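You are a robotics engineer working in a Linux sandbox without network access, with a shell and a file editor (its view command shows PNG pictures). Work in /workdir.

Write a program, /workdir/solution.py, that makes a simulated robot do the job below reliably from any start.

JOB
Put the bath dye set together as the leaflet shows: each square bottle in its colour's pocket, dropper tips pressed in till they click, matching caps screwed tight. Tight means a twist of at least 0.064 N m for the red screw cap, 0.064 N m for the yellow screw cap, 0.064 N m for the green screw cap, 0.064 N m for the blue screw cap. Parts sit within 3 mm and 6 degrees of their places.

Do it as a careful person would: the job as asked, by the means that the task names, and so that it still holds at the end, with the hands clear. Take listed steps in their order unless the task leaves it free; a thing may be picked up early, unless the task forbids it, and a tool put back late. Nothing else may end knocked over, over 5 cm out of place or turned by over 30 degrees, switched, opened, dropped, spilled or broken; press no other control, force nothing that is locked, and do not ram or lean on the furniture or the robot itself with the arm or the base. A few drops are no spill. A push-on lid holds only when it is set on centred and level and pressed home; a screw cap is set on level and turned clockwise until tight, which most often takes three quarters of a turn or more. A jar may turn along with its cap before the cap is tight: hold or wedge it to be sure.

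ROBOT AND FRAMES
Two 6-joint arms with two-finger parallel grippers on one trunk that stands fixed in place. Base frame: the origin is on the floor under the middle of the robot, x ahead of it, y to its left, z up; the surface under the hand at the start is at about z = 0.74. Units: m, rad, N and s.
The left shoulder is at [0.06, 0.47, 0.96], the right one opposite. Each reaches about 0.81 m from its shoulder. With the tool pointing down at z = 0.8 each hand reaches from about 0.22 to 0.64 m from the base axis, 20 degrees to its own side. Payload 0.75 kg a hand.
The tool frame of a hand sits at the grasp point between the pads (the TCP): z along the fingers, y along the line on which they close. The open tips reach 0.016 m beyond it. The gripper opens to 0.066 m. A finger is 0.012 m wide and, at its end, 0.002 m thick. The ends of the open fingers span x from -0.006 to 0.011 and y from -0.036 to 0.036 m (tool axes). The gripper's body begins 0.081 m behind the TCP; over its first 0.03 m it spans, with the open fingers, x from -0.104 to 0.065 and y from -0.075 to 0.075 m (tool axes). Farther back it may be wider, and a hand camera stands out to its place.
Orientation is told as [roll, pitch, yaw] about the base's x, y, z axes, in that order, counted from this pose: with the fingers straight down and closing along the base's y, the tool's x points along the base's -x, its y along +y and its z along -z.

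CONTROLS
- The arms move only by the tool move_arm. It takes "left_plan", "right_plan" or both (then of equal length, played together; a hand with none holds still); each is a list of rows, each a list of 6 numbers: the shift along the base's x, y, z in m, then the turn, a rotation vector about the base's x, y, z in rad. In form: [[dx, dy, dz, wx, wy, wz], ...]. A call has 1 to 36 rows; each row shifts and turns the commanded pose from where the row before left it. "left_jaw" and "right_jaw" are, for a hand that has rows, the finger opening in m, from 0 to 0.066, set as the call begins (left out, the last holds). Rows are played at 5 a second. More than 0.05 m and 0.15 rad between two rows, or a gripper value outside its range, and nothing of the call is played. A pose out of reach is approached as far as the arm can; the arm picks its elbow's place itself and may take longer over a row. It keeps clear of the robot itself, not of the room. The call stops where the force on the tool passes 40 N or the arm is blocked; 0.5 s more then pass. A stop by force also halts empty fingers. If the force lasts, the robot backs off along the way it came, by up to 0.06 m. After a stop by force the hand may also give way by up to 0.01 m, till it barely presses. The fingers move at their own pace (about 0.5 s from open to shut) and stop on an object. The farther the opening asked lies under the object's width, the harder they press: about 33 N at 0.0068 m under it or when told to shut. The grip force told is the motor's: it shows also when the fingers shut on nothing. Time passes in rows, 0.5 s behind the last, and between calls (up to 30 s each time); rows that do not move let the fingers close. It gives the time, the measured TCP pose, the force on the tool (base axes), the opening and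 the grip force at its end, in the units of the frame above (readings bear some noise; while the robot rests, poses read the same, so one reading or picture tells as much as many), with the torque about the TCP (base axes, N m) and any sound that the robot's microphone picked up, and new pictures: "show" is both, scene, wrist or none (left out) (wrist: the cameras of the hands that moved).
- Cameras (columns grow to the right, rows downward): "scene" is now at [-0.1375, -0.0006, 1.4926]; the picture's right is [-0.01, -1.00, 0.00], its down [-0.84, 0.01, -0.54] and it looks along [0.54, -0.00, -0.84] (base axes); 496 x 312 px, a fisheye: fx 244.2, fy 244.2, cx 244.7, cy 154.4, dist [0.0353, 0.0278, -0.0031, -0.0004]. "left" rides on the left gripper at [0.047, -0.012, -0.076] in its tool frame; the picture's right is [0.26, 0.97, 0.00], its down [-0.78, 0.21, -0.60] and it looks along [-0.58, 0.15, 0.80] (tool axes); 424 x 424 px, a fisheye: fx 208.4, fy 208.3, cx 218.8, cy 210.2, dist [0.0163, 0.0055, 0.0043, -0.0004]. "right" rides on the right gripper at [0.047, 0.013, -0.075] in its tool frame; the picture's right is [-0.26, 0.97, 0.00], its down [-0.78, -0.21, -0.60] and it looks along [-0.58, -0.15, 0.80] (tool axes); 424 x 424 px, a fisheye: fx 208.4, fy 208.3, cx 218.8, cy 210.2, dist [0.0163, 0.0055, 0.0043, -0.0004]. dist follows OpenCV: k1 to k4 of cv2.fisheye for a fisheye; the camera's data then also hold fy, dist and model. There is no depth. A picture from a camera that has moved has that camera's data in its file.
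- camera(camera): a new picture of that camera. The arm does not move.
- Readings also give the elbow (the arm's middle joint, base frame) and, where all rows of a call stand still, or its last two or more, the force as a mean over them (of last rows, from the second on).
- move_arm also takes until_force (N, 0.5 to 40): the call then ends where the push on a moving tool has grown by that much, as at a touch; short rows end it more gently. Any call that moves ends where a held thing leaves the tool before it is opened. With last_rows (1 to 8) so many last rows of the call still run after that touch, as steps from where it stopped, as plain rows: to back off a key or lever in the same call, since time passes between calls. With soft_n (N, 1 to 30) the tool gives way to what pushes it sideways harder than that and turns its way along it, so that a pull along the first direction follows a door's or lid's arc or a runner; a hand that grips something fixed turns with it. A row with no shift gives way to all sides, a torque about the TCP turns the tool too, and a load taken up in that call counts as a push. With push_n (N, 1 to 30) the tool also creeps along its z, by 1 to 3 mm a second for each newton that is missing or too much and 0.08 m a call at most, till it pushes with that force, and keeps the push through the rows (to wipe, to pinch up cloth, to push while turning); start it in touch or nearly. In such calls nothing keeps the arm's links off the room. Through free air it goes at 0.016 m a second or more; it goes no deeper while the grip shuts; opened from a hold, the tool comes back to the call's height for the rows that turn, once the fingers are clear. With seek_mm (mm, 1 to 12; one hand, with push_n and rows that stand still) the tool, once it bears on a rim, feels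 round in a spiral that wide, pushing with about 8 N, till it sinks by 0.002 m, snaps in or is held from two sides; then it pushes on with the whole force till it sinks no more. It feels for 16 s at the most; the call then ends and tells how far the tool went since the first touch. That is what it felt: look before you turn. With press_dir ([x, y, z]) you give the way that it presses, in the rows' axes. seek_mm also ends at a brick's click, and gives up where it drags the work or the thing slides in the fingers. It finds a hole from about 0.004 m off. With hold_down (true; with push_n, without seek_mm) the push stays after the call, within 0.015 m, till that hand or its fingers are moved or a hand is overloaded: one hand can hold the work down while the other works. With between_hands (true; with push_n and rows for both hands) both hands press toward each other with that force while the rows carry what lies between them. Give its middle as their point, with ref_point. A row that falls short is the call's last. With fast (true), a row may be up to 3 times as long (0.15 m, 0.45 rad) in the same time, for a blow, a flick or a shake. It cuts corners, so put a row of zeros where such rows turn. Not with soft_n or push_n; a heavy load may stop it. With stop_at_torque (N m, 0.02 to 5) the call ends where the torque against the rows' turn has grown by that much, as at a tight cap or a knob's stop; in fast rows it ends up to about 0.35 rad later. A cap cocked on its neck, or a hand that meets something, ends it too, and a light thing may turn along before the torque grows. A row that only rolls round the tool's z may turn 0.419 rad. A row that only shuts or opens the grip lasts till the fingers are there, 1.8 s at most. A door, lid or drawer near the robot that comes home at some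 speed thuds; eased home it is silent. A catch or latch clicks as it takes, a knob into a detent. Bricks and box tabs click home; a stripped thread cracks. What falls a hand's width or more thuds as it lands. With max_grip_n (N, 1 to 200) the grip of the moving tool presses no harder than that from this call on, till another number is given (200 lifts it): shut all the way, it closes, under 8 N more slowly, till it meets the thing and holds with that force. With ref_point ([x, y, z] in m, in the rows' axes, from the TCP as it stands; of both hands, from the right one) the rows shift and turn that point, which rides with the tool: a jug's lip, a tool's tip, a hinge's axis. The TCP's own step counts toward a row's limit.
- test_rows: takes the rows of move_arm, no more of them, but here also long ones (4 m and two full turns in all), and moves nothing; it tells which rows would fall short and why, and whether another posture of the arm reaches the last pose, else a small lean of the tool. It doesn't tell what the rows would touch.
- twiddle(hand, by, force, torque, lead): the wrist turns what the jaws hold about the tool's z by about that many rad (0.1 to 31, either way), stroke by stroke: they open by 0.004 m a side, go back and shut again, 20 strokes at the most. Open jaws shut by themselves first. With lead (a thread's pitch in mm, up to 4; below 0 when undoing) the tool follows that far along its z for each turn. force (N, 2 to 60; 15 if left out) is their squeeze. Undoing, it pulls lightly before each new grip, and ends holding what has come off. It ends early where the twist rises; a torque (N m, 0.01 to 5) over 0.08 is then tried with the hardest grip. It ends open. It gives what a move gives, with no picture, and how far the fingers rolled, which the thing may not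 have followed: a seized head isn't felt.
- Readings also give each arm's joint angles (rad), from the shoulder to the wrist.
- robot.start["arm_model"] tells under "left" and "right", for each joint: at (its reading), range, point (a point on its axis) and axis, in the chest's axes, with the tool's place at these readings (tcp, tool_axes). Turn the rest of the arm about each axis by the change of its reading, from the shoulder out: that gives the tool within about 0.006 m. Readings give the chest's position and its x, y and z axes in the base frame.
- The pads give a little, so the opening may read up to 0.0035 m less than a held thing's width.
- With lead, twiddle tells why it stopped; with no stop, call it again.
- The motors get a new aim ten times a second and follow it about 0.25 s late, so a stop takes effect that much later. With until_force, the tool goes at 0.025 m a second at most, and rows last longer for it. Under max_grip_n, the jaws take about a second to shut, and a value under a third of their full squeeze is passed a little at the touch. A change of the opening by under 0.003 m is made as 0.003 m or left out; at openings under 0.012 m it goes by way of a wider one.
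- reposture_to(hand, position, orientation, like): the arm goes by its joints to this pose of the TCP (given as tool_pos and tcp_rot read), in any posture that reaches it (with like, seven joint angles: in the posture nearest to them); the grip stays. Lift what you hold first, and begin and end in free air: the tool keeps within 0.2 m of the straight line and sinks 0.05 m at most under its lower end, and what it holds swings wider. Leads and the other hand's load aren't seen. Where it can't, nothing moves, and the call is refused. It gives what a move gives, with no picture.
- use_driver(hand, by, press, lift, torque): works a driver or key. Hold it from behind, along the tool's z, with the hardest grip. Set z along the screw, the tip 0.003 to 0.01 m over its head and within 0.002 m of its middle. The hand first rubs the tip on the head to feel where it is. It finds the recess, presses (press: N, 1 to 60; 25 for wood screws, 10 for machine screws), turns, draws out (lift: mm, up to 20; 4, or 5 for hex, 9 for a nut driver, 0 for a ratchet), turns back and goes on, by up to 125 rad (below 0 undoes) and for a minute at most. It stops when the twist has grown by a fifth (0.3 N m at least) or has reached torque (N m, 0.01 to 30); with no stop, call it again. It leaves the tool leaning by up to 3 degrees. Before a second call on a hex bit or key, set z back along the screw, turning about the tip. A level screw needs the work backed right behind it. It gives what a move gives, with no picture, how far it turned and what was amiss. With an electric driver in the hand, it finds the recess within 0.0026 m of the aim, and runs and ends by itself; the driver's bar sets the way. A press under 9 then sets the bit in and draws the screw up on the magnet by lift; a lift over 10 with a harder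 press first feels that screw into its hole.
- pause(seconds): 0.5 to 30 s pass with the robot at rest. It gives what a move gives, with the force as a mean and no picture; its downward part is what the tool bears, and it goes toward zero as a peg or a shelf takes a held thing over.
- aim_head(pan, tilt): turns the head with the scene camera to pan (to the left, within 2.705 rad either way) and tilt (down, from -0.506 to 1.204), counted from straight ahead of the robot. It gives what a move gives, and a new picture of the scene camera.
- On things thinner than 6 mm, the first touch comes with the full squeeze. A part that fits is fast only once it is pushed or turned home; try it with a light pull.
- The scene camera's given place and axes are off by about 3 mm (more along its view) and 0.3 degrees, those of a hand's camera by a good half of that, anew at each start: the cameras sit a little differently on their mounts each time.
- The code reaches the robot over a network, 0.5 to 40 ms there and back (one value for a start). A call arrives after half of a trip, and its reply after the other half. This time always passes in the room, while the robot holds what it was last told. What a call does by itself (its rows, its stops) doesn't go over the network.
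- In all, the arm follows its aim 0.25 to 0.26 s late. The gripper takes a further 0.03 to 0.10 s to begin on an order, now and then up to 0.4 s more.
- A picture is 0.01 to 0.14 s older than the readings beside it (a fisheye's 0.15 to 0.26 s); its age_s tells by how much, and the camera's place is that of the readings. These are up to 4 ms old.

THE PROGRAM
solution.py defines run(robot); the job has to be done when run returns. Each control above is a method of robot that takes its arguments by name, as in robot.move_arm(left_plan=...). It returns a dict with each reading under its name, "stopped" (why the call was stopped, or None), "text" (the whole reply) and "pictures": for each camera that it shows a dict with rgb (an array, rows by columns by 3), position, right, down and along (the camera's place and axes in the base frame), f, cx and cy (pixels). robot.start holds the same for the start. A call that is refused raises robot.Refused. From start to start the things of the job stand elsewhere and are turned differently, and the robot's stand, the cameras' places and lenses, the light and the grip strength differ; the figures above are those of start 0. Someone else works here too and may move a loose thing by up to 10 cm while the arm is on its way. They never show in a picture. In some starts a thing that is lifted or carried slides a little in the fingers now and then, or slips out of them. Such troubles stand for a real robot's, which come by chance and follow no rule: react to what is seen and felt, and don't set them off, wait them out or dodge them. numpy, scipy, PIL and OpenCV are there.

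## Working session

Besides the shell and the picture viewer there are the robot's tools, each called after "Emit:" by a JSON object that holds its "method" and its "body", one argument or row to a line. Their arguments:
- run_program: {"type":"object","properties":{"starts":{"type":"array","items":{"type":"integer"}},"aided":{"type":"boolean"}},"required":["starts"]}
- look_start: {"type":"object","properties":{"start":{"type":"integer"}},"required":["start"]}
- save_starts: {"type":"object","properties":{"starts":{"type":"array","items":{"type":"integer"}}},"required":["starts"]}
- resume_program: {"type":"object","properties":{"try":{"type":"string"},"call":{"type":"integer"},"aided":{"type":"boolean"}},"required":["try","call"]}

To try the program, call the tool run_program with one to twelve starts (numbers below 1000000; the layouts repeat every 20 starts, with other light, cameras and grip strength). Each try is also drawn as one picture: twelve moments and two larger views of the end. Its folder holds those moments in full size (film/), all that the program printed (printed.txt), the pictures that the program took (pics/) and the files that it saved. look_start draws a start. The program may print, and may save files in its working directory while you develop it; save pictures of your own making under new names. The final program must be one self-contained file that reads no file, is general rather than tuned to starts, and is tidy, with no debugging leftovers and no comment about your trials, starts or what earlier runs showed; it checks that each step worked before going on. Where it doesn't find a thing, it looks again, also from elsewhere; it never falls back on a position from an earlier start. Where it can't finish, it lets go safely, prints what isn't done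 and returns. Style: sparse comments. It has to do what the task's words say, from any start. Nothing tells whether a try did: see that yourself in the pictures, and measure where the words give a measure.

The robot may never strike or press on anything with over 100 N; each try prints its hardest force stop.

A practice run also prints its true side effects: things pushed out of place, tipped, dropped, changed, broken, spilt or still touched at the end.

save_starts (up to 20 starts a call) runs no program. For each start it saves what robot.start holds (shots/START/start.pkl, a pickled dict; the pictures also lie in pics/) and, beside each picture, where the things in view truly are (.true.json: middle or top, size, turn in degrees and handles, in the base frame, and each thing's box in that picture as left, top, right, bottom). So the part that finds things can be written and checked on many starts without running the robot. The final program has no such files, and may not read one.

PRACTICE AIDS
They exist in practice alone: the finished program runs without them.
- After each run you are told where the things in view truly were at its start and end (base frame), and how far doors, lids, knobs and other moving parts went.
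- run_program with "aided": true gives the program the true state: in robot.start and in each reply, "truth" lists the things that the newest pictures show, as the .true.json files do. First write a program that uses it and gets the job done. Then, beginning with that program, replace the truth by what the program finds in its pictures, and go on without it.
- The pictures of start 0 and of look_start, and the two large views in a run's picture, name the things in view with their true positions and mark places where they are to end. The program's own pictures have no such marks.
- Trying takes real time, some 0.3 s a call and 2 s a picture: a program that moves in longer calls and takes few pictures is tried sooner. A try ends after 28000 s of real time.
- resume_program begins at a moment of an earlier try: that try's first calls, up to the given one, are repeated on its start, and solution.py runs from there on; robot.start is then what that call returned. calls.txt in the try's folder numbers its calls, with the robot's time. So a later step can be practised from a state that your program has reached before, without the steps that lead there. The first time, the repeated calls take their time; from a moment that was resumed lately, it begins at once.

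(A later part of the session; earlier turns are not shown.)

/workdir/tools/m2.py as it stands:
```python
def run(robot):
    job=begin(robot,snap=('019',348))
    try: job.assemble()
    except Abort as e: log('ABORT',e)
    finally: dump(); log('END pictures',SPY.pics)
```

```bash
cd /workdir && wc -l src/*.py && cat tools/mk.sh tools/mkr.sh tools/m1.py && cat tools/xdev.py
```

```text
  157 src/a_geom.py
  132 src/b_edges.py
   37 src/c_fingers.py
   49 src/c_round.py
   78 src/c_stand.py
  113 src/c_types.py
  304 src/d_arm.py
   54 src/e_room.py
  159 src/f_workplace.py
  512 src/g_job.py
 1595 total
#!/bin/bash
cd /workdir; cat src/[a-y]_*.py tools/xdev.py $1 > solution.py; python3 -m py_compile solution.py
#!/bin/bash
# mkr.sh RUN CALL : build for a resume
cd /workdir; sed "s/snap=None/snap=('$1',$2)/" tools/m1.py > tools/m2.py
/workdir/tools/mk.sh tools/m2.py
_run=run
def run(robot,snap=None):
    global Job
    job=begin(robot,snap); J=Job; Job=lambda r:job
    try: _run(robot)
    except Abort as e: log('ABORT',e)
    finally: dump(); log('END pictures',SPY.pics)


# ---- development hooks
import pickle, time as _time
np.set_printoptions(suppress=True,linewidth=220,precision=2)
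VIEWS=[]
def flush(upto):
    for i in range(upto):
        if VIEWS[i] is None: continue
        tag,v=VIEWS[i]; VIEWS[i]=None
        d={k:x for k,x in v.__dict__.items() if k not in ('free','smooth','grain','likeness')}; d['rgb']=v.rgb.astype(np.uint8)
        for k in list(d):
            if isinstance(d[k],Pose): d[k]=('pose',d[k].p,d[k].R)
        with open('views.seq','ab') as f: pickle.dump((tag,d),f)
def keep(v,tag=''):
    flush(len(VIEWS)); VIEWS.append((tag,v)); return v
def dump(extra=None):
    import resource
    flush(len(VIEWS)); log('max rss MB',resource.getrusage(resource.RUSAGE_SELF).ru_maxrss//1024,'cpu',_time.process_time())
class Spy:
    def __init__(s,robot): s._r=robot; s.start=robot.start; s.Refused=robot.Refused; s.truth=robot.start.get('truth'); s.n=0; s.t=0; s.pics=0
    def __getattr__(s,name):
        f=getattr(s._r,name)
        def call(**k):
            r=f(**k); s.n+=1; s.t=r.get('time_s',s.t)
            if r.get('pictures'): s.pics+=1; s.truth=r.get('truth')
            ex=[ln for ln in r.get('text','').split('\n') if any(w in ln for w in ('heard','reach','stopped','short'))]
            if ex and name!='test_rows': print(f'[{s.n} {s.t:.1f}]',name,'TEXT',*ex)
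            return r
        return call
SPY=None
def log(*a): print(f'[{SPY.n} {SPY.t:.1f}]',*a)
def P3(P): return f'{P.p*1e3} yaw {np.degrees(yaw_of(P.R)):.1f}'
import inspect
def caller(k=2): return inspect.stack(0)[k].function
_look=Arm.look
def look(self):
    v=_look(self); v.truth=SPY.truth; v.side=self.side; v.call=SPY.n; v.load=self.load and self.load.name; v.held=self.held
    keep(v,caller()); return v
Arm.look=look
_fit=fit_edges
def fit_edges(view,model,prior,known,*a,**k):
    f=_fit(view,model,prior,known,*a,**k); d=prior.to(f.pose)
    log(f'   v{len(VIEWS)-1} fit {caller()} {f.hits}/{f.seen} at {f.pose.p*1e3} moved {d[:3]*1e3} {np.degrees(d[3:])}')
    view.__dict__.setdefault('fits',[]).append((getattr(getattr(model,'__self__',None),'name','stand' if caller()!='fit_mount' else 'mount'),f.pose.p,f.pose.R,prior.p,prior.R))
    return f
_match=match_stand
def match_stand(view,*a,**k):
    r=_match(view,*a,**k); log('   match',round(r[0],2),r[1] and P3(r[1]))
    if view.tool is None: view.truth=SPY.truth; keep(view,'scene')
    return r
_cal=Arm.calibrate
def cal(self,s,st):
    r=_cal(self,s,st); log(self.side,'offsets',np.degrees(r[0]),'stand',P3(r[1]),'misfit %.1f'%r[2]); return r
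Arm.calibrate=cal
def st(a,goal=None):
    s=f"{a.side} p {a.pose.p*1e3}"
    if goal is not None: m=goal.to(a.pose); s+=f" err {m[:3]*1e3} {np.degrees(m[3:])}"
    return s+f" F {a.reply[a.side+'_force']} Mz {a.twist} gap {a.gap*1e3:.1f} g {a.reply[a.side+'_grasp_force']}"
def wrapm(cls,name,after=None,before=None):
    f=getattr(cls,name)
    def g(self,*a,**k):
        if before: before(self,*a,**k)
        r=f(self,*a,**k)
        if after: after(self,r,*a,**k)
        return r
    g.__name__=name; setattr(cls,name,g)
def truths(*names):
    return '; '.join(f"{t['name']} {t['centre']} y{t['yaw']:.0f} t{t['tilt']}" for t in (SPY.truth or []) if any(n in t['name'] for n in names))
def tname(part): return {'bottle':part.colour+' stock','cap':part.colour+' screw'}.get(part.sort,'dropper')
JOB=None
def snapshot(tag):
    import copy
    S={'arms':[{k:v for k,v in a.__dict__.items() if k not in('robot','reply','load')} for a in JOB.arms],'loads':[a.load and JOB.parts.index(a.load) for a in JOB.arms],
       'job':{k:v for k,v in JOB.__dict__.items() if k not in('robot','arms')},'start':START0}
    import io
    class Pk(pickle.Pickler):
        def reducer_override(s,o):
            if isinstance(o,(Pose,View,Chain,Part,Leaflet)): return (dict,(),None,None,iter([('__cls',type(o).__name__)]+[(k,v) for k,v in o.__dict__.items() if k not in('smooth','grain','likeness','truth','fits')]))
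            return NotImplemented
    with open(f'snap_{SPY.n}.pkl','wb') as f: Pk(f).dump(S)
    log('SNAP',tag)
def unsnap(path,robot):
    memo={}
    def re(o):
        if id(o) in memo: return memo[id(o)]
        if isinstance(o,dict) and '__cls' in o:
            c=globals()[o['__cls']]; x=c.__new__(c); memo[id(o)]=x; x.__dict__.update({k:re(v) for k,v in o.items() if k!='__cls'}); return x
        if isinstance(o,dict): return {k:re(v) for k,v in o.items()}
        if isinstance(o,list): return [re(v) for v in o]
        return o
    S=pickle.load(open(path,'rb')); global START0; START0=S['start']; now=robot.start; robot.start={**now,**START0}
    S=re(S); job=Job(robot); job.__dict__.update(S['job'])
    for a,d,l in zip(job.arms,S['arms'],S['loads']):
        a.__dict__.update(d); a.load=None if l is None else job.parts[l]; a.take(now)
    return job
START0=None
wrapm(Arm,'settle',after=lambda a,r,g,*x,**k:log('   settled',st(a,g)))
wrapm(Arm,'lower',after=lambda a,r,g,*x,**k:log('   lowered left %.1f'%(r*1e3),st(a,g)))
wrapm(Arm,'shut',after=lambda a,r,*x,**k:log('   shut',st(a)))
wrapm(Arm,'open',after=lambda a,r,*x,**k:log('   open',st(a)))
wrapm(Arm,'bear',after=lambda a,r,poses,push=0,**k:log('      bear',push,st(a,poses[-1]),'q5 %.2f lag %.1f strain %.3f'%(a.q[5],a.sign*1e3*(a.q[5]-a.aim_q[5]),a.strain)))
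wrapm(Arm,'admits',after=lambda a,r,g:r or log('   not admitted',P3(g)))
wrapm(Job,'advance',before=lambda j,p:snapshot(p.name))
for n_ in('pick','place','put_down'): wrapm(Job,n_,before=lambda j,a,p,n_=n_:log('==',n_,a.side,p.name,p.pose and P3(p.pose)))
wrapm(Job,'slide_stand',before=lambda j,w:(j.stand_home and snapshot('return'),log('== slide',P3(j.stand),np.array(w)*1e3)),after=lambda j,r,w:log('   pulled',P3(j.stand),truths('stand','tray')))
wrapm(Arm,'drag',after=lambda a,r,g:log('   dragged',st(a,g)))
wrapm(Job,'screw',before=lambda j,a,c,h:log('== screw'))
wrapm(Job,'screw',after=lambda j,r,a,c,h:log('   screwed',c.turned))
wrapm(Job,'sight_cap',after=lambda j,r,a,c,d:log('   cap height %.1f'%(r*1e3)))
wrapm(Job,'tighten',after=lambda j,r,a,c,h:log('   tightened',truths(tname(c))))
wrapm(Job,'sight',after=lambda j,r,a,p,*x:log('      in tool',a.pose.inv()(p.pose.p)*1e3,truths(tname(p)) if not x else ''))
wrapm(Job,'sight_load',after=lambda j,r,v,a:log('      held',a.held.p*1e3,np.degrees(turn_of(a.held.R@DOWNWARD)),'|',truths(tname(a.load)) if a.load.sort!='dropper tip' else [(t['centre'],t['tilt']) for t in SPY.truth or [] if 'dropper' in t['name'] and norm(np.array(t['centre'])-a.pose.p)<0.04]))
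wrapm(Job,'note',after=lambda j,r,*x:log('   noted',[(p.name[:22],np.round(p.pose.p[:2]*1e3).tolist()) for p in j.parts if p.pose and p not in j.fitted]))
_rate=rate
def rate(view,part,pose,shifts):
    r=_rate(view,part,pose,shifts)
    if caller()=='sight_cap': log('      cap rate %.2f'%r[0].max(),shifts[np.argmax(r[0])]*1e3)
    return r
_scan=scan
def scan(view,part,centre,half):
    r=_scan(view,part,centre,half); log('      scan',part.sort,part.colour,half,[(round(s,2),np.round(p.p[:2]*1e3).tolist()) for s,p in r[:6]]); return r
class Abort(BaseException): pass
GUARD={'setbacks':7,'time':1900,'n':0,'t0':None}
def guard(j):
    GUARD['n']+=1
    if GUARD['n']>GUARD['setbacks']: raise Abort('too many setbacks')
wrapm(Job,'recover',before=guard)
_send=Arm.send
GOAL=[None]
def send(self,*a,**k):
    GUARD['t0']=GUARD['t0'] or SPY.t
    if SPY.t-GUARD['t0']>GUARD['time']: raise Abort('too long')
    r=_send(self,*a,**k)
    if GOAL[0] is not None:
        foot=self.held(self.load.bottom*UP) if self.load else PAD*UP; log('      step foot err',(self.pose(foot)-GOAL[0](foot))*1e3,np.degrees(GOAL[0].to(self.pose)[3:]),'F',self.reply[self.side+'_force'],'q-aim',(self.q-self.aim_q)*1e3)
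    return r
Arm.send=send
_lower=Arm.lower
def lower(self,goal,force):
    GOAL[0]=goal; foot=self.held(self.load.bottom*UP) if self.load else PAD*UP; log('      start foot err',(self.pose(foot)-goal(foot))*1e3,'sag',self.slack[:,0]*1e3,'play',self.slack[:,1]*1e3)
    try: return _lower(self,goal,force)
    finally: GOAL[0]=None
Arm.lower=lower
wrapm(Job,'sight_socket',after=lambda j,r,a,d:log('      off centre',j.off_centre[a.load.pocket,:2]*1e3))
def begin(robot,snap=None):
    global SPY,JOB,START0
    SPY=robot=Spy(robot)
    if snap:
        import glob
        JOB=unsnap(glob.glob(f'/workdir/runs/{snap[0]}*/snap_{snap[1]}.pkl')[0],robot); SPY.n=snap[1]
        for a in JOB.arms: a.matched=True
    else:
        START0={k:robot.start[k] for k in ('arm_model','chest position','chest axes','pictures')}
        JOB=Job(robot)
    return JOB
```

```bash
cd /workdir && cat src/g_job.py
```

```text
NUDGES = [(0, 0), (0, 0), (0.0015, 0), (-0.0015, 0)]
THREAD, ROLL_STEP = 4 * np.pi, 0.125
RASTER, TABLE_THICKNESS = 0.002, 0.04


class Job(Workplace):
    def reaches(self, arm, part):
        place = self.socket(part, 0).p
        return arm.distance(place) < REACH or arm is self.nearest(place)

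    def hide_stand(self, view, whole=False, but=None):
        """Masks the parts in the stand, and if asked the stand too."""
        for part in self.fitted:
            if part is not but:
                view.hide(self.socket(part, part.seat)(part.hull()))
        if whole:
            for k in range(4):
                view.hide(self.stand(pocket_centre(k) + box((-0.037, 0.037), (-0.05, 0.035), (-0.034, 0), 0.04)))

    def note(self, view, wanted, centre, half):
        """Enters the places of the loose parts that the view shows, as far as they are needed next."""
        self.hide_stand(view, whole=True)
        sorts = (Tip, Cap) if isinstance(wanted, Tip) else type(wanted)
        tips = None
        for part in self.parts:
            if part.pose or part in self.fitted or not isinstance(part, sorts):
                continue
            level = np.r_[centre[:2], TABLE + 0.004 - part.bottom]
            if isinstance(part, Tip):
                found = tips = scan(view, part, level, half) if tips is None else tips
            else:
                found = scan(view, part, level, half)
            for score, pose in found:
                taken = any(norm((pose.p - other.p)[:2]) < 0.018 for _, other in self.standing())
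                if score > part.sure and self.beyond_reach(pose.p) < 0.06 and not taken and self.leaflet.clearance(pose.p[None]) > 0:
                    part.pose = pose
                    break

    def search(self, part):
        """Looks over the table with the hands' cameras till the part is seen."""
        side = 1 if isinstance(part, Bottle) else -1
        first = part.last_seen if part.last_seen is not None else self.first_stand.p + (-0.07, 0.31 * side, 0)
        spots = sorted(box((0.27, 0.51), (-0.6, 0.6), (0, 0), 0.15)[::2], key=lambda spot: norm((spot - first)[:2]))
        for spot in [first] + spots:
            arm = self.nearest(spot)
            spot = np.array([max(spot[0], 0.24), spot[1], TABLE + part.top / 2])
            pose = self.viewpoint(arm, spot, 0.17, 0.0)
            if pose:
                self.make_way(arm)
                self.travel(arm, pose, jaw=OPEN)
                self.note(arm.look(), part, spot, 0.18)
                if part.pose:
                    return
        raise Unfinished(f"the {part.name} is nowhere to be seen")

    def sight(self, arm, part, known=None):
        """Refines the part's pose from a new picture; gives what is known of it then."""
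        view = arm.look()
        found = scan(view, part, part.pose.p, 0.018 if known is None else 0.005)
        if found and found[0][0] > (0.45 if known is None else 0.3):
            start = found[0][1]
            spin = wrap(yaw_of(start.R) - yaw_of(part.pose.R), np.pi / 2) if isinstance(part, Bottle) else 0.0
            start.R = yawed(yaw_of(part.pose.R) + spin)
            prior, known = (start, information([0.004, 0.004, 0.003, 0.01, 0.01, 0.1])) if known is None else \
                (part.pose, loosened(known, [0.0008] * 3 + [0.004] * 3))
            fit = fit_edges(view, part.edges, prior, known, (3, 2, 2), floor=3, start=start)
            if fit.share > 0.4:
                part.pose, part.last_seen = fit.pose, fit.pose.p
                return fit.known
        part.pose, part.last_seen = None, part.pose.p
        self.note(view, part, part.last_seen, 0.14)
        raise Setback(f"the {part.name} is not where it was")

    def grip_choices(self, part, leans):
        """On the trays, small parts are taken with the gripper's long bracket turned away from the tall things behind."""
        if isinstance(part, Bottle):
            yaws = wrap(yaw_of(part.pose.R), np.pi / 2) + np.pi / 2 * np.array([0, -1, 1, 2])
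        elif part.pose.p[0] + 0.055 < self.stand.p[0] and abs(part.pose.p[1]) < 0.1:
            yaws = [0, np.pi, -0.4, 0.4, -1.57, 1.57]
        else:
            yaws = [np.pi, 3.0, 2.8, -3.0, -2.8, 0, 2.4, -2.4, 1.57, -1.57]
        for lean, (x, z, width), yaw in itertools.product(leans, part.grips, yaws):
            pad = hand(part.pose.p, yaw) @ Pose((0, 0, PAD - z), turn([0, lean, 0]))
            grip = pad @ Pose((-x, 0, -PAD))
            grip.width = width
            yield [grip.raised(part.top + FINGER_END + 0.008 - z), grip]

    def pick(self, arm, part):
        self.make_way(arm)
        if arm.gap > part.opening + 0.003:
            arm.open(part.opening)
        for leans in ((0,), (0.3, -0.3), (0.5, -0.5)):
            choice = self.roomiest(arm, self.grip_choices(part, leans), part.opening, part.pose.p)
            if choice:
                break
        else:
            raise Unfinished(f"the {part.name} can't be got at")
        hover, grip = choice
        part.pose = Pose(part.pose.p, yawed(yaw_of(grip.R @ DOWNWARD)))
        wanted, rise = grip.inv() @ part.pose, hover.p[2] - grip.p[2]

        def over(height):
            return Pose(part.pose.p + height * UP, yawed(yaw_of(part.pose.R))) @ wanted.inv()

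        above = [[over(rise + 0.025) @ Pose((-shift, 0, 0))] for shift in (0.044, 0.03, 0.015, 0)]
        self.travel(arm, (self.roomiest(arm, above, part.opening) or [hover])[0], jaw=part.opening)
        known = self.sight(arm, part)
        arm.move(over(rise), step=0.015)
        arm.settle(over(rise), 0.0025)
        self.sight(arm, part, known)
        arm.move(over(rise), over(0.008), step=0.008)
        if arm.lower(over(0), 5.0) > 0.004:
            raise Setback(f"the fingers met something over the {part.name}")
        x, _, z = arm.pose.inv()(part.pose.p)
        arm.width = grip.width
        arm.shut()
        if not arm.grips():
            raise Setback(f"the fingers missed the {part.name}")
        arm.load, arm.held = part, Pose((x, 0, z), wanted.R)
        arm.move(arm.pose.raised(0.025), step=0.008)

    def sight_load(self, view, arm):
        """Measures how the load lies in the fingers, and masks it."""
        part = arm.load
        if not arm.grips():
            raise Setback(f"the {part.name} has slipped")
        prior = view.tool @ arm.held
        edges = part.edges(prior.inv()(view.cam.p))
        shifts = box((-0.003, 0.003), (-0.001, 0.001), (-0.005, 0.016), 0.0005)
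        score = agreement(view, edges, prior, shifts @ view.tool.R.T) - 8 * np.linalg.norm(shifts * [2, 2, 1], axis=1)
        slid = view.tool @ arm.held.moved(shifts[np.argmax(score)])
        known = information([0.0008, 0.0005, 0.003, 0.004, 0.01, 0.006])
        kept, moved = [fit_edges(view, part.edges, prior, known, (3, 2, 2), 3, start, blur=0.7) for start in (prior, slid)]
        fit = moved if moved.share > kept.share + 0.05 else kept
        if fit.share > 0.5:
            arm.held = view.tool.inv() @ fit.pose
        view.hide(fit.pose(part.hull()))

    def sight_stand(self, view, doubt):
        """Finds the stand within doubt of where it was; if it isn't there, looks for it from the head."""
        self.hide_stand(view)
        shifts = level_grid((0, 0, 0), (doubt, doubt), 0.001).reshape(-1, 3)
        edges = stand_edges(self.stand.inv()(view.cam.p))
        start = self.stand.moved(shifts[np.argmax(agreement(view, edges[::2], self.stand, shifts))])
        known = information([doubt, doubt, 0.003, 0.012, 0.012, 0.03])
        fit = fit_edges(view, stand_edges, self.stand, known, (5, 4, 3, 2, 2), start=start)
        if fit.share < 0.5 or fit.hits < 60:
            self.survey_scene()
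            raise Setback("the stand is not where it was")
        self.stand = fit.pose

    def sight_socket(self, arm, doubt):
        """Measures the load, the stand and, for a tip or cap, how its bottle sits in the pocket."""
        view, bottle = arm.look(), self.parts[arm.load.pocket]
        self.sight_load(view, arm)
        past_load = view.free.copy()
        self.sight_stand(view, doubt)
        if bottle is not arm.load:
            view.free = past_load
            self.hide_stand(view, but=bottle)
            centred = self.stand @ Pose(pocket_centre(bottle.pocket) + bottle.seat * UP)
            fit = fit_edges(view, bottle.edges, centred, information([8e-4, 8e-4, 3e-4, 0.003, 0.003, 0.02]), (2, 2, 1.5), floor=3)
            if fit.share > 0.45 and fit.hits > 40:
                self.off_centre[bottle.pocket, :2] = np.clip(centred.inv()(fit.pose.p)[:2], -0.0012, 0.0012)

    def let_go(self, arm, opening):
        arm.relax()
        arm.load = None
        arm.open(opening)

    def table_room(self):
        """A raster over the table, and how far each of its points is from the edge and from all things but the stand."""
        grid = level_grid((0.4, 0.05, TABLE), (0.21, 0.39), RASTER)
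        self.hide_stand(self.scene, whole=True)
        bare = bare_table(self.scene, grid) & bare_table(self.scene, grid - TABLE_THICKNESS * UP)
        room = RASTER * (cv2.distanceTransform(bare.astype(np.uint8), cv2.DIST_L2, 5) - 0.5)
        for part, pose in self.standing():
            if part not in self.fitted:
                room = np.minimum(room, np.linalg.norm((grid - pose.p)[..., :2], axis=2) - part.radius - 0.012)
        return grid, room

    def shared_spots(self):
        """The bare places on the table that both hands reach, and the room at each."""
        grid, room = self.table_room()
        reach = np.max([np.linalg.norm((grid - arm.chain.shoulder)[..., :2], axis=2) for arm in self.arms], 0)
        keep = (reach < REACH - 0.003) & (room > 0.014)
        return grid[keep], room[keep]

    def free_spots(self):
        """The places before the stand where a part can be passed on, the best first."""
        spots, room = self.shared_spots()
        room = np.minimum(room, stand_clearance(self.stand, spots) - 0.006)
        kept = []
        for i in np.argsort(0.03 * (spots[:, 0] + np.abs(spots[:, 1])) - np.minimum(room, 0.04)):
            if room[i] > 0.014 and spots[i, 0] < self.stand.p[0] and all(norm(spots[i] - other) > 0.02 for other in kept):
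                kept.append(spots[i])
        return kept

    def put_down(self, arm, part):
        """Stands the part where the other hand can take it."""
        self.make_way(arm)
        downs = (Pose(spot - part.bottom * UP, yawed(yaw)) @ arm.held.inv() for spot in self.free_spots() for yaw in (0, np.pi, -0.4, 0.4))
        choice = self.roomiest(arm, ([down.raised(0.03), down] for down in downs), part.opening)
        if not choice:
            raise Unfinished(f"there is no room to pass the {part.name} on")
        place = choice[1] @ arm.held
        self.travel(arm, choice[0])
        view = arm.look()
        self.sight_load(view, arm)
        if bare_table(view, level_grid((*place.p[:2], TABLE), (0.016, 0.016), 0.002)).mean() < 0.8:
            self.survey_scene()
            raise Setback("something is in the way on the table")
        goal = place @ arm.held.inv()
        arm.move(goal.raised(0.009), step=0.008)
        if arm.lower(goal.raised(-0.008), 3.5) > 0.015 or not arm.grips():
            raise Setback(f"the {part.name} did not come down on the table")
        part.pose = Pose((*(arm.pose @ arm.held).p[:2], place.p[2]), place.R)
        self.let_go(arm, part.opening)
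        arm.move(arm.pose.raised(0.04), step=0.012)

    def facing(self, arm, part, held):
        """The turn of the part in the stand that leaves the hand room, if it can be with the fingers in line with the row."""
        now = yaw_of(arm.pose.R @ DOWNWARD) - yaw_of(self.stand.R)
        yaws = np.arange(4) * np.pi / 2 if isinstance(part, Bottle) else np.arange(16) * np.pi / 8
        yaws = sorted(yaws, key=lambda yaw: abs(np.cos(yaw)) + 0.1 * abs(wrap(yaw - now)))
        choices = [[self.socket(part, height, yaw) @ held.inv() for height in (part.clear + 0.006, part.seat)] for yaw in yaws]
        choice = self.roomiest(arm, choices, part.opening - 0.006, self.socket(part, 0).p)
        if not choice:
            raise Unfinished(f"the place of the {part.name} can't be got at")
        return yaws[choices.index(choice)]

    def place(self, arm, part):
        """Takes the part in the hand to its pocket, or its bottle, and puts it home."""
        def over(height, nudge=(0, 0)):
            return self.socket(part, height, yaw) @ Pose((*nudge, 0)) @ arm.held.inv()

        self.make_way(arm)
        yaw = self.facing(arm, part, arm.held)
        self.travel(arm, arm.drawn_in(over(part.clear + 0.018)))
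        self.sight_socket(arm, 0.012)
        arm.move(over(part.clear + 0.008), step=0.008)
        for nudge in NUDGES:
            arm.settle(over(part.entry + 0.009, nudge), 0.0015)
            self.sight_socket(arm, 0.003)
            arm.settle(over(part.entry + 0.008, nudge), 0.002, 2)
            left = arm.lower(over(part.seat - 0.005, nudge), 6.0 if isinstance(part, Bottle) else 3.5) - 0.005
            if not arm.grips():
                raise Setback(f"the {part.name} has slipped")
            if left < 0.0045 and (not isinstance(part, Tip) or self.press(arm)):
                self.fitted.append(part)
                if isinstance(part, Cap):
                    arm.load, part.turned = None, 0.0
                    return self.tighten(arm, part, arm.held)
                self.let_go(arm, part.opening - 0.005)
                return arm.move(arm.drawn_in(arm.pose.raised(0.04)), step=0.012)
        raise Setback(f"the {part.name} does not go in")

    def press(self, arm):
        """Pushes straight down, harder and harder, till the tip clicks."""
        for force in range(8, 30, 3):
            if "snap" in arm.heard or "click" in arm.heard:
                return True
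            arm.bear([arm.pose], force)
        return "snap" in arm.heard or "click" in arm.heard

    def roll_room(self, arm, pose_at, direction, target):
        """How far the wrist can roll from where it is: clockwise for direction 1."""
        angle = 0.0
        while abs(arm.q[5] - arm.sign * direction * (angle + ROLL_STEP)) < 2.95 and \
                self.clearance(arm, [pose_at(direction * (angle + ROLL_STEP))], 0.04, target) > 0.006:
            angle += ROLL_STEP
        return angle

    def screw(self, arm, cap, held):
        """Turns the cap in strokes, with a grip so light that the pads slip soon after it is tight."""
        top, resisted = self.socket(cap, cap.seat).p, 0

        def pose_at(angle):
            sunk = (cap.seat - cap.tight) * min(1.0, (cap.turned + max(angle, 0)) / THREAD)
            return Pose(top - sunk * UP, yawed(yaw - angle)) @ held.inv()

        while cap.turned < 1.5 * THREAD:
            arm.shut(13)
            if not arm.grips():
                raise Setback(f"the fingers missed the {cap.name}")
            yaw, gap, angle = yaw_of((arm.pose @ held).R), arm.gap, 0.0
            room = self.roll_room(arm, pose_at, 1, top)
            while angle < room:
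                count = 2 if resisted or cap.turned + angle > THREAD - 1.4 else 6
                angles = [a for a in angle + ROLL_STEP * np.arange(1, count + 1) if a <= room]
                arm.bear([pose_at(a) for a in angles], 1.0 if cap.turned + angle < 1.4 else 0.0)
                angle = angles[-1]
                if arm.strain > 0.11 or arm.gap < gap - 0.0015:
                    resisted += 1
                    break
                resisted = resisted if angle < 0.5 else 0
            cap.turned += angle
            self.let_go(arm, 0.04)
            if resisted >= (2 if cap.turned > THREAD + 0.25 else 5):
                return
            yaw, held, arm.width = yaw_of((arm.pose @ held).R), cap.regrip, cap.width
            back = min(self.roll_room(arm, pose_at, -1, top), max(0.75, THREAD + 1.5 - cap.turned))
            if not back:
                break
            arm.bear([pose_at(-a) for a in np.arange(0, back + 0.01, ROLL_STEP)])
            arm.settle(pose_at(-back), 0.001, 3)
            arm.relax()
        raise Setback(f"the {cap.name} does not get tight")

    def sight_cap(self, arm, cap, doubt):
        """How high the cap sits on its bottle over its tight place."""
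        view = arm.look()
        self.sight_stand(view, doubt)
        view.free = past_fingers(view)
        home, shifts = self.socket(cap, cap.tight), box((-0.002, 0.002), (-0.002, 0.002), (-0.001, 0.008), 0.001)
        score, _ = rate(view, cap, home, shifts)
        if score.max() < 0.15:
            self.fitted.remove(cap)
            cap.pose, cap.last_seen = None, home.p
            raise Setback(f"the {cap.name} is not on its bottle")
        known = information([5e-4, 5e-4, 0.004, 0.01, 0.01, 0.01])
        fit = fit_edges(view, cap.edges, home, known, (2, 2, 1.5), floor=3, start=home.moved(shifts[np.argmax(score)]))
        return fit.pose.p[2] - home.p[2]

    def tighten(self, arm, cap, held):
        self.screw(arm, cap, held)
        arm.move(arm.drawn_in(arm.pose.raised(0.05)), step=0.012)
        if self.sight_cap(arm, cap, 0.004) > 0.0035:
            raise Setback(f"the {cap.name} has not gone down on its thread")
        self.tight.append(cap)

    def retighten(self, arm, cap):
        """Takes hold again of a cap that is on its bottle but not tight."""
        def over(height):
            return self.socket(cap, height, yaw) @ cap.regrip.inv()

        self.make_way(arm)
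        yaw = self.facing(arm, cap, cap.regrip)
        self.travel(arm, arm.drawn_in(over(cap.tight + 0.05)), jaw=0.04)
        height = np.clip(self.sight_cap(arm, cap, 0.012), 0, cap.seat - cap.tight)
        cap.turned = min(cap.turned, THREAD * (1 - height / (cap.seat - cap.tight)))
        arm.move(over(cap.tight + 0.04), over(cap.tight + height + 0.004), step=0.008)
        arm.settle(over(cap.tight + height), 0.001, 4)
        arm.width = cap.width
        self.tighten(arm, cap, cap.regrip)

    def stand_way(self, shifts, leeway):
        """The places on the stand's way over bare table, for the first of the shifts that has one."""
        grid, room = self.table_room()
        outline = self.stand(rectangle((0, 0, TABLE - STAND_TOP), (0.26, 0.084), 0, trim=0).point)
        for shift, first in ((shift, first) for shift in shifts for first in ([0, 1, 0], [1, 0, 0])):
            swept = np.vstack([outline + step for step in (*np.linspace(0, shift * first, 12), *np.linspace(shift * first, shift, 12))])
            away = stand_clearance(self.stand, swept)
            cols, rows = np.clip(np.round((swept - grid[0, 0])[:, :2] / RASTER).astype(int), 0, np.array(room.shape[::-1]) - 1).T
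            if ((away < 0.006) | (room[rows, cols] > np.minimum(leeway, away / 2))).all():
                return [self.stand.p + shift * first, self.stand.p + shift]
        return None

    def at_stand(self, point, yaw, lean):
        """The tool with its fingertips at a point of the stand, turned from square to it and leaning."""
        facing = wrap(yaw_of(self.stand.R) + np.pi / 2, np.pi) + yaw
        return Pose(self.stand(point), yawed(facing) @ turn([0, -lean, 0]) @ DOWNWARD) @ Pose((-0.0034, 0, -FINGER_END))

    def stand_hold(self, way):
        """How to take the stand: by a wall between two empty pockets, or else by a bottle in it."""
        full = {part.pocket for part in self.fitted}
        holds = [((pocket_centre(k) + pocket_centre(k + 1)) / 2 - 0.014 * UP, 0.0, 0.0275) for k in (1, 0, 2) if not full & {k, k + 1}]
        holds += [(pocket_centre(k) + 0.016 * UP, yaw, 0.034) for k in (1, 2, 0, 3) if k in full for yaw in (-np.pi / 2, np.pi / 2)]
        free = [arm for arm in self.arms if not arm.load]
        for leans in ((0, 0.1, 0.2, 0.3, -0.1, -0.2, -0.3), (0.4, 0.5, 0.6, 0.7, -0.45, -0.6)):
            for (point, yaw, width), lean, arm in itertools.product(holds, leans, free):
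                low = self.at_stand(point * [1, 1, 0] + 0.016 * UP, yaw, lean)
                poses = [low.moved((p - self.stand.p) * [1, 1, 0] + 0.006 * arm.outward(p)) for p in (self.stand.p, *way)]
                poses = [pose.raised(0.075 if width > 0.03 else 0.03) for pose in poses] + poses
                if all(arm.posture(pose) is not None for pose in poses) and self.leaflet.clearance(np.vstack([pose(gripper_points(0.047)) for pose in poses])) > 0.006:
                    arm.width = width
                    return arm, (point, yaw, lean), poses[0].p[2] - self.at_stand(point, yaw, lean).p[2]
        raise Unfinished("the stand is out of reach")

    def slide_stand(self, way):
        """Slides the stand over the table through the given places."""
        arm, hold, rise = self.stand_hold(way)
        self.make_way(arm)
        self.travel(arm, self.at_stand(*hold).raised(rise), jaw=0.047)
        self.sight_stand(arm.look(), 0.012)
        arm.move(self.at_stand(*hold).raised(rise), self.at_stand(*hold).raised(0.025), step=0.008)
        self.sight_stand(arm.look(), 0.004)
        arm.settle(self.at_stand(*hold).raised(0.02), 0.001)
        arm.move(self.at_stand(*hold), step=0.005)
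        grip = arm.pose
        arm.shut()
        if not arm.grips():
            raise Setback("the fingers missed the stand")
        self.stand_home = self.stand_home or self.stand
        for place in way:
            arm.drag(grip.moved((place - self.stand.p) * [1, 1, 0] + 0.001 * UP))
        self.stand = self.stand.moved((arm.pose.p - grip.p) * [1, 1, 0])
        self.let_go(arm, 0.045)
        arm.move(arm.pose.raised(rise), step=0.01)
        self.survey_scene()

    def stand_excess(self, shift=0.0):
        """How far the stand's worst pocket would lie out of reach."""
        return max(self.beyond_reach(self.stand(pocket_centre(k)) + shift) for k in range(4))

    def fetch_stand(self):
        """Slides the stand to the nearest place where its pockets are in reach and parts can be passed on before it."""
        spots, room = self.shared_spots()
        spots = spots[room > 0.018]
        shifts = sorted(box((-0.21, max(0.0, 0.36 - self.stand.p[0])), (-0.1, 0.1), (0, 0), 0.004)[::2], key=lambda s: norm(s * [1, 1.5, 0]))

        def serves(shift, margin, gap):
            before = spots[spots[:, 0] < self.stand.p[0] + shift[0]]
            return self.stand_excess(shift) < -margin and (stand_clearance(self.stand.moved(shift), before) > gap).any()

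        for margin, gap, leeway in ((0.02, 0.034, 0.012), (0.011, 0.028, 0.008), (0.002, 0.024, 0.005)):
            way = self.stand_way((shift for shift in shifts if serves(shift, margin, gap)), leeway)
            if way:
                return self.slide_stand(way)
        raise Unfinished("the stand can't be brought into reach")

    def stand_is_home(self):
        return not self.stand_home or norm(self.stand.p - self.stand_home.p) < 0.04

    def return_stand(self):
        """Slides the stand back to where it stood."""
        self.survey_scene()
        offsets = sorted(box((-0.03, 0), (-0.016, 0.016), (0, 0), 0.005)[::2], key=norm)
        way = self.stand_way([(self.stand_home.p - self.stand.p) * [1, 1, 0] + offset for offset in offsets], 0.006)
        if not way:
            raise Setback("the stand's old place is not free")
        self.slide_stand(way)

    def advance(self, part):
        if self.stand_excess() > (0.008 if self.fitted or self.stand_home else -0.005):
            return self.fetch_stand()
        if part in self.fitted:
            return self.retighten(self.nearest(self.socket(part, 0).p), part)
        arm = next((arm for arm in self.arms if arm.load is part), None)
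        if not arm:
            if not part.pose:
                self.search(part)
            arm = min(self.arms, key=lambda arm: (arm.distance(part.pose.p) > REACH, not self.reaches(arm, part), arm.distance(part.pose.p)))
            self.pick(arm, part)
        arm.heard = ""
        if self.reaches(arm, part) and norm(turn_of(arm.held.R @ DOWNWARD)) < 0.1:
            return self.place(arm, part)
        if not self.free_spots():
            self.survey_scene()
        if not self.free_spots():
            return self.fetch_stand()
        self.put_down(arm, part)

    def recover(self):
        for arm in self.arms:
            if arm.load and not arm.grips():
                arm.load.pose, arm.load.last_seen, arm.load = None, arm.pose.p, None
            if arm.pose.p[2] < CRUISE - 0.01:
                arm.relax()
                if not arm.load:
                    arm.open(min(OPEN, arm.gap + 0.012))
                arm.move(arm.drawn_in(arm.pose.raised(CRUISE - arm.pose.p[2])), step=0.015)
            if not arm.in_step:
                self.park(arm)

    def done(self, part):
        return part in (self.tight if isinstance(part, Cap) else self.fitted)

    def persist(self, step, done, failure, tries):
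        troubled = False
        for _ in range(tries):
            try:
                if troubled:
                    self.recover()
                troubled = False
                if not done():
                    step()
                if done():
                    return
            except (Setback, self.robot.Refused) as setback:
                print(f"Trying again: {setback}.")
                troubled = True
        raise Unfinished(failure)

    def assemble(self):
        for arm in self.arms:
            self.persist(lambda: self.prepare(arm), lambda: arm.matched, f"the {arm.side} arm could not be matched with its camera", 5)
        for part in self.parts:
            self.persist(lambda: self.advance(part), lambda: self.done(part), f"the {part.name} could not be fitted", 12)
        self.persist(self.return_stand, self.stand_is_home, "the stand could not be put back where it stood", 3)

    def withdraw(self):
        """Sets down what a hand still holds and draws both hands back."""
        steps = [self.recover] + [lambda arm=arm: arm.load and self.put_down(arm, arm.load) for arm in self.arms]
        for step in steps + [lambda arm=arm: self.park(arm) for arm in self.arms]:
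            try:
                step()
            except (Setback, Unfinished, self.robot.Refused) as trouble:
                print(f"While drawing back: {trouble}.")


def run(robot):
    job = Job(robot)
    try:
        job.assemble()
    except Unfinished as reason:
        print(f"Stopped: {reason}.")
    job.withdraw()
    missing = [part.name for part in job.parts if not job.done(part)]
    print("Not done: " + ", ".join(missing) + "." if missing else "The set is complete.")
```

```bash
cd /workdir && cat src/f_workplace.py
```

```text
CRUISE = 0.9
REACH = 0.578
HEAD_AIMS = ((0.15, 0.95), (-0.3, 0.95), (0.55, 0.95), (0.15, 0.7))
STUDY = ((0.15, 0.0), (0.12, 0.5), (0.12, -0.7), (0.095, 0.0), (0.13, 0.25), (0.11, -0.35), (0.14, -0.15))


class Workplace:
    """The arms, and what they know of the things round them."""

    def __init__(self, robot):
        self.robot = robot
        self.arms = [Arm(robot, "left"), Arm(robot, "right")]
        self.parts = [sort(colour) for sort in (Bottle, Tip, Cap) for colour in COLOURS]
        self.fitted, self.tight, self.off_centre, self.head_shift = [], [], np.zeros((4, 3)), np.zeros(3)
        self.head = self.scene = self.stand = self.first_stand = self.stand_home = self.leaflet = None

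    def socket(self, part, height, yaw=0.0):
        return self.stand @ Pose(pocket_centre(part.pocket) + self.off_centre[part.pocket] + height * UP, yawed(yaw))

    def nearest(self, point):
        return min(self.arms, key=lambda arm: arm.distance(point))

    def beyond_reach(self, point):
        return self.nearest(point).distance(point) - REACH

    def standing(self):
        """The parts whose places are known, with their poses."""
        loads = [arm.load for arm in self.arms]
        return [(part, self.socket(part, part.seat) if part in self.fitted else part.pose)
                for part in self.parts if part not in loads and (part in self.fitted or part.pose)]

    def clearance(self, arm, poses, gap, target=None):
        """The least room between the gripper, at any of the poses, and the things round it, but for the target."""
        points = np.vstack([pose(gripper_points(gap)) for pose in poses])
        room = [self.leaflet.clearance(points)] if self.leaflet else [1.0]
        if arm.load and self.leaflet:
            room.append(self.leaflet.clearance(np.vstack([(pose @ arm.held)(arm.load.hull()) for pose in poses])))
        low = points[points[:, 2] < 0.87]
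        if len(low) and self.stand:
            room.append(stand_clearance(self.stand, low).min() + 0.004)
            room += [part_clearance(part, pose, low) + 0.004 for part, pose in self.standing()
                     if target is None or norm((pose.p - target)[:2]) > 0.012]
        return min(room)

    def roomiest(self, arm, choices, gap, target=None):
        """Of several choices, each a list of poses, the first that is in reach and has room enough, else the roomiest."""
        best, most = None, 0.0
        for poses in choices:
            if any(arm.posture(pose) is None for pose in poses):
                continue
            room, last = self.clearance(arm, poses, gap, target), poses[-1]
            near_body = last.p[0] < 0.3 or arm.distance(last.p) < 0.22
            if room > most and (not near_body or arm.admits(last)):
                best, most = poses, room
                if room > 0.012:
                    break
        return best

    def travel(self, arm, goal, jaw=None):
        """Rises, crosses over to the goal by the roomiest way, and comes down to it."""
        here, gap, best = arm.pose, max(arm.gap, jaw or 0), (-1.0, None)
        way = here.to(goal)
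        if norm(way[:2]) < 0.06 and norm(way[3:]) < 0.25 and not arm.load and here.p[2] > goal.p[2] - 0.01:
            return arm.move(goal, jaw=jaw)
        for height, back in ((CRUISE, 0), (CRUISE, 0.01), (CRUISE + 0.05, 0), (CRUISE + 0.05, 0.06)):
            ends = [arm.drawn_in(pose.raised(max(0, height - pose.p[2]))) for pose in (here, goal)]
            drawn_back = [Pose(np.r_[min(here.p[0], goal.p[0]) - back, end.p[1:]], end.R) for end in ends if back]
            route = arm.route([ends[0], *drawn_back, ends[1], goal])
            room = self.clearance(arm, [pose for pose in route if pose.p[2] > CRUISE - 0.01], gap)
            if room > best[0] + 0.002:
                best = (room, route)
            if room > 0.01:
                break
        arm.follow(best[1], jaw=jaw)

    def park(self, arm):
        rest = hand((0.22, 0.4 * arm.sign, 0.98))
        if not arm.in_step:
            if arm.pose.p[2] < 0.95:
                arm.move(arm.drawn_in(arm.pose.raised(0.95 - arm.pose.p[2])))
            arm.reposture(rest)
        elif norm(arm.pose.to(rest)) > 0.05:
            self.travel(arm, rest)

    def make_way(self, arm):
        for other in self.arms:
            if other is not arm:
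                self.park(other)

    def survey_scene(self):
        """Finds the stand and the leaflet with the head's camera; tells whether the stand has moved."""
        for arm in self.arms:
            self.park(arm)
        for aim in HEAD_AIMS:
            if aim != self.head:
                self.robot.aim_head(pan=aim[0], tilt=aim[1])
                self.robot.pause(seconds=0.5)
                self.head = aim
            view = View(self.robot.camera(camera="scene")["pictures"]["scene"])
            view.cam = view.cam.moved(self.head_shift)
            stand = find_stand(view, self.fitted)
            if stand:
                moved = not self.scene or norm(stand.to(self.scene.stand) * [1, 1, 1, 0, 0, 0.1]) > 0.004
                self.scene, view.stand, self.stand = view, stand, stand
                self.leaflet = self.leaflet or Leaflet(view, stand)
                return moved
        raise Setback("the stand is nowhere to be seen")

    def viewpoint(self, arm, target, distance, yaw):
        """A pose from which the camera sees target beyond the fingertips; the tool leans as far as it must to get there."""
        axis = np.cross(arm.outward(target), UP)
        choices = []
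        for lean in np.arange(0, 0.8, 0.1):
            for spin in (0, -0.3, 0.3, -0.6):
                R = turn(lean * axis) @ yawed(yaw + spin) @ DOWNWARD
                pose = Pose(target - R @ [0.032, 0, distance], R)
                choices.append([pose, pose.moved(0.005 * arm.outward(target))])
        best = self.roomiest(arm, choices, OPEN)
        return best and best[0]

    def calibrate(self, arm):
        """Looks at the stand from several sides to learn the arm's true poses; gives the stand's, if that came out well."""
        self.make_way(arm)
        stand, views, sightings = self.scene.stand, [], []
        facing = wrap(yaw_of(stand.R) + np.pi / 2, np.pi)
        for distance, yaw in STUDY:
            pose = self.viewpoint(arm, stand.p, distance, facing + yaw * arm.sign)
            if not pose:
                continue
            self.travel(arm, pose, jaw=OPEN)
            view, guess = arm.look(), stand
            views.append(view)
            arm.fit_mount(views)
            if not sightings:
                guess = match_stand(view, stand.p, 0.05, yaw_of(stand.R) + np.radians(np.arange(-9, 10, 3)))[1] or stand
            fit = fit_edges(view, stand_edges, guess, information([0.02] * 3 + [0.1] * 3), (10, 8, 6, 4, 3, 2, 2))
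            if fit.share > 0.5 and fit.hits > 120:
                sighting = (view.q, view.cam.inv() @ fit.pose, fit.info)
                offsets, agreed, misfit = arm.calibrate(sightings + [sighting], self.scene.stand)
                if misfit < 4.5:
                    arm.offsets, stand = offsets, agreed
                    sightings.append(sighting)
            if len(sightings) == 4 or len(views) - len(sightings) > 2:
                break
        return stand if len(sightings) == 4 or len(sightings) == len(views) == 3 else None

    def prepare(self, arm):
        """Matches the arm with its camera and with the head's; that counts only if the stand has kept still meanwhile."""
        if not self.scene:
            self.survey_scene()
            self.first_stand = self.stand
        stand = self.calibrate(arm)
        if not self.survey_scene() and stand:
            shift = (stand.p - self.stand.p) * [0.65, 0.65, 0]
            self.head_shift += shift
            self.scene.cam, self.stand = self.scene.cam.moved(shift), self.stand.moved(shift)
            self.scene.stand, arm.matched = self.stand, True
```

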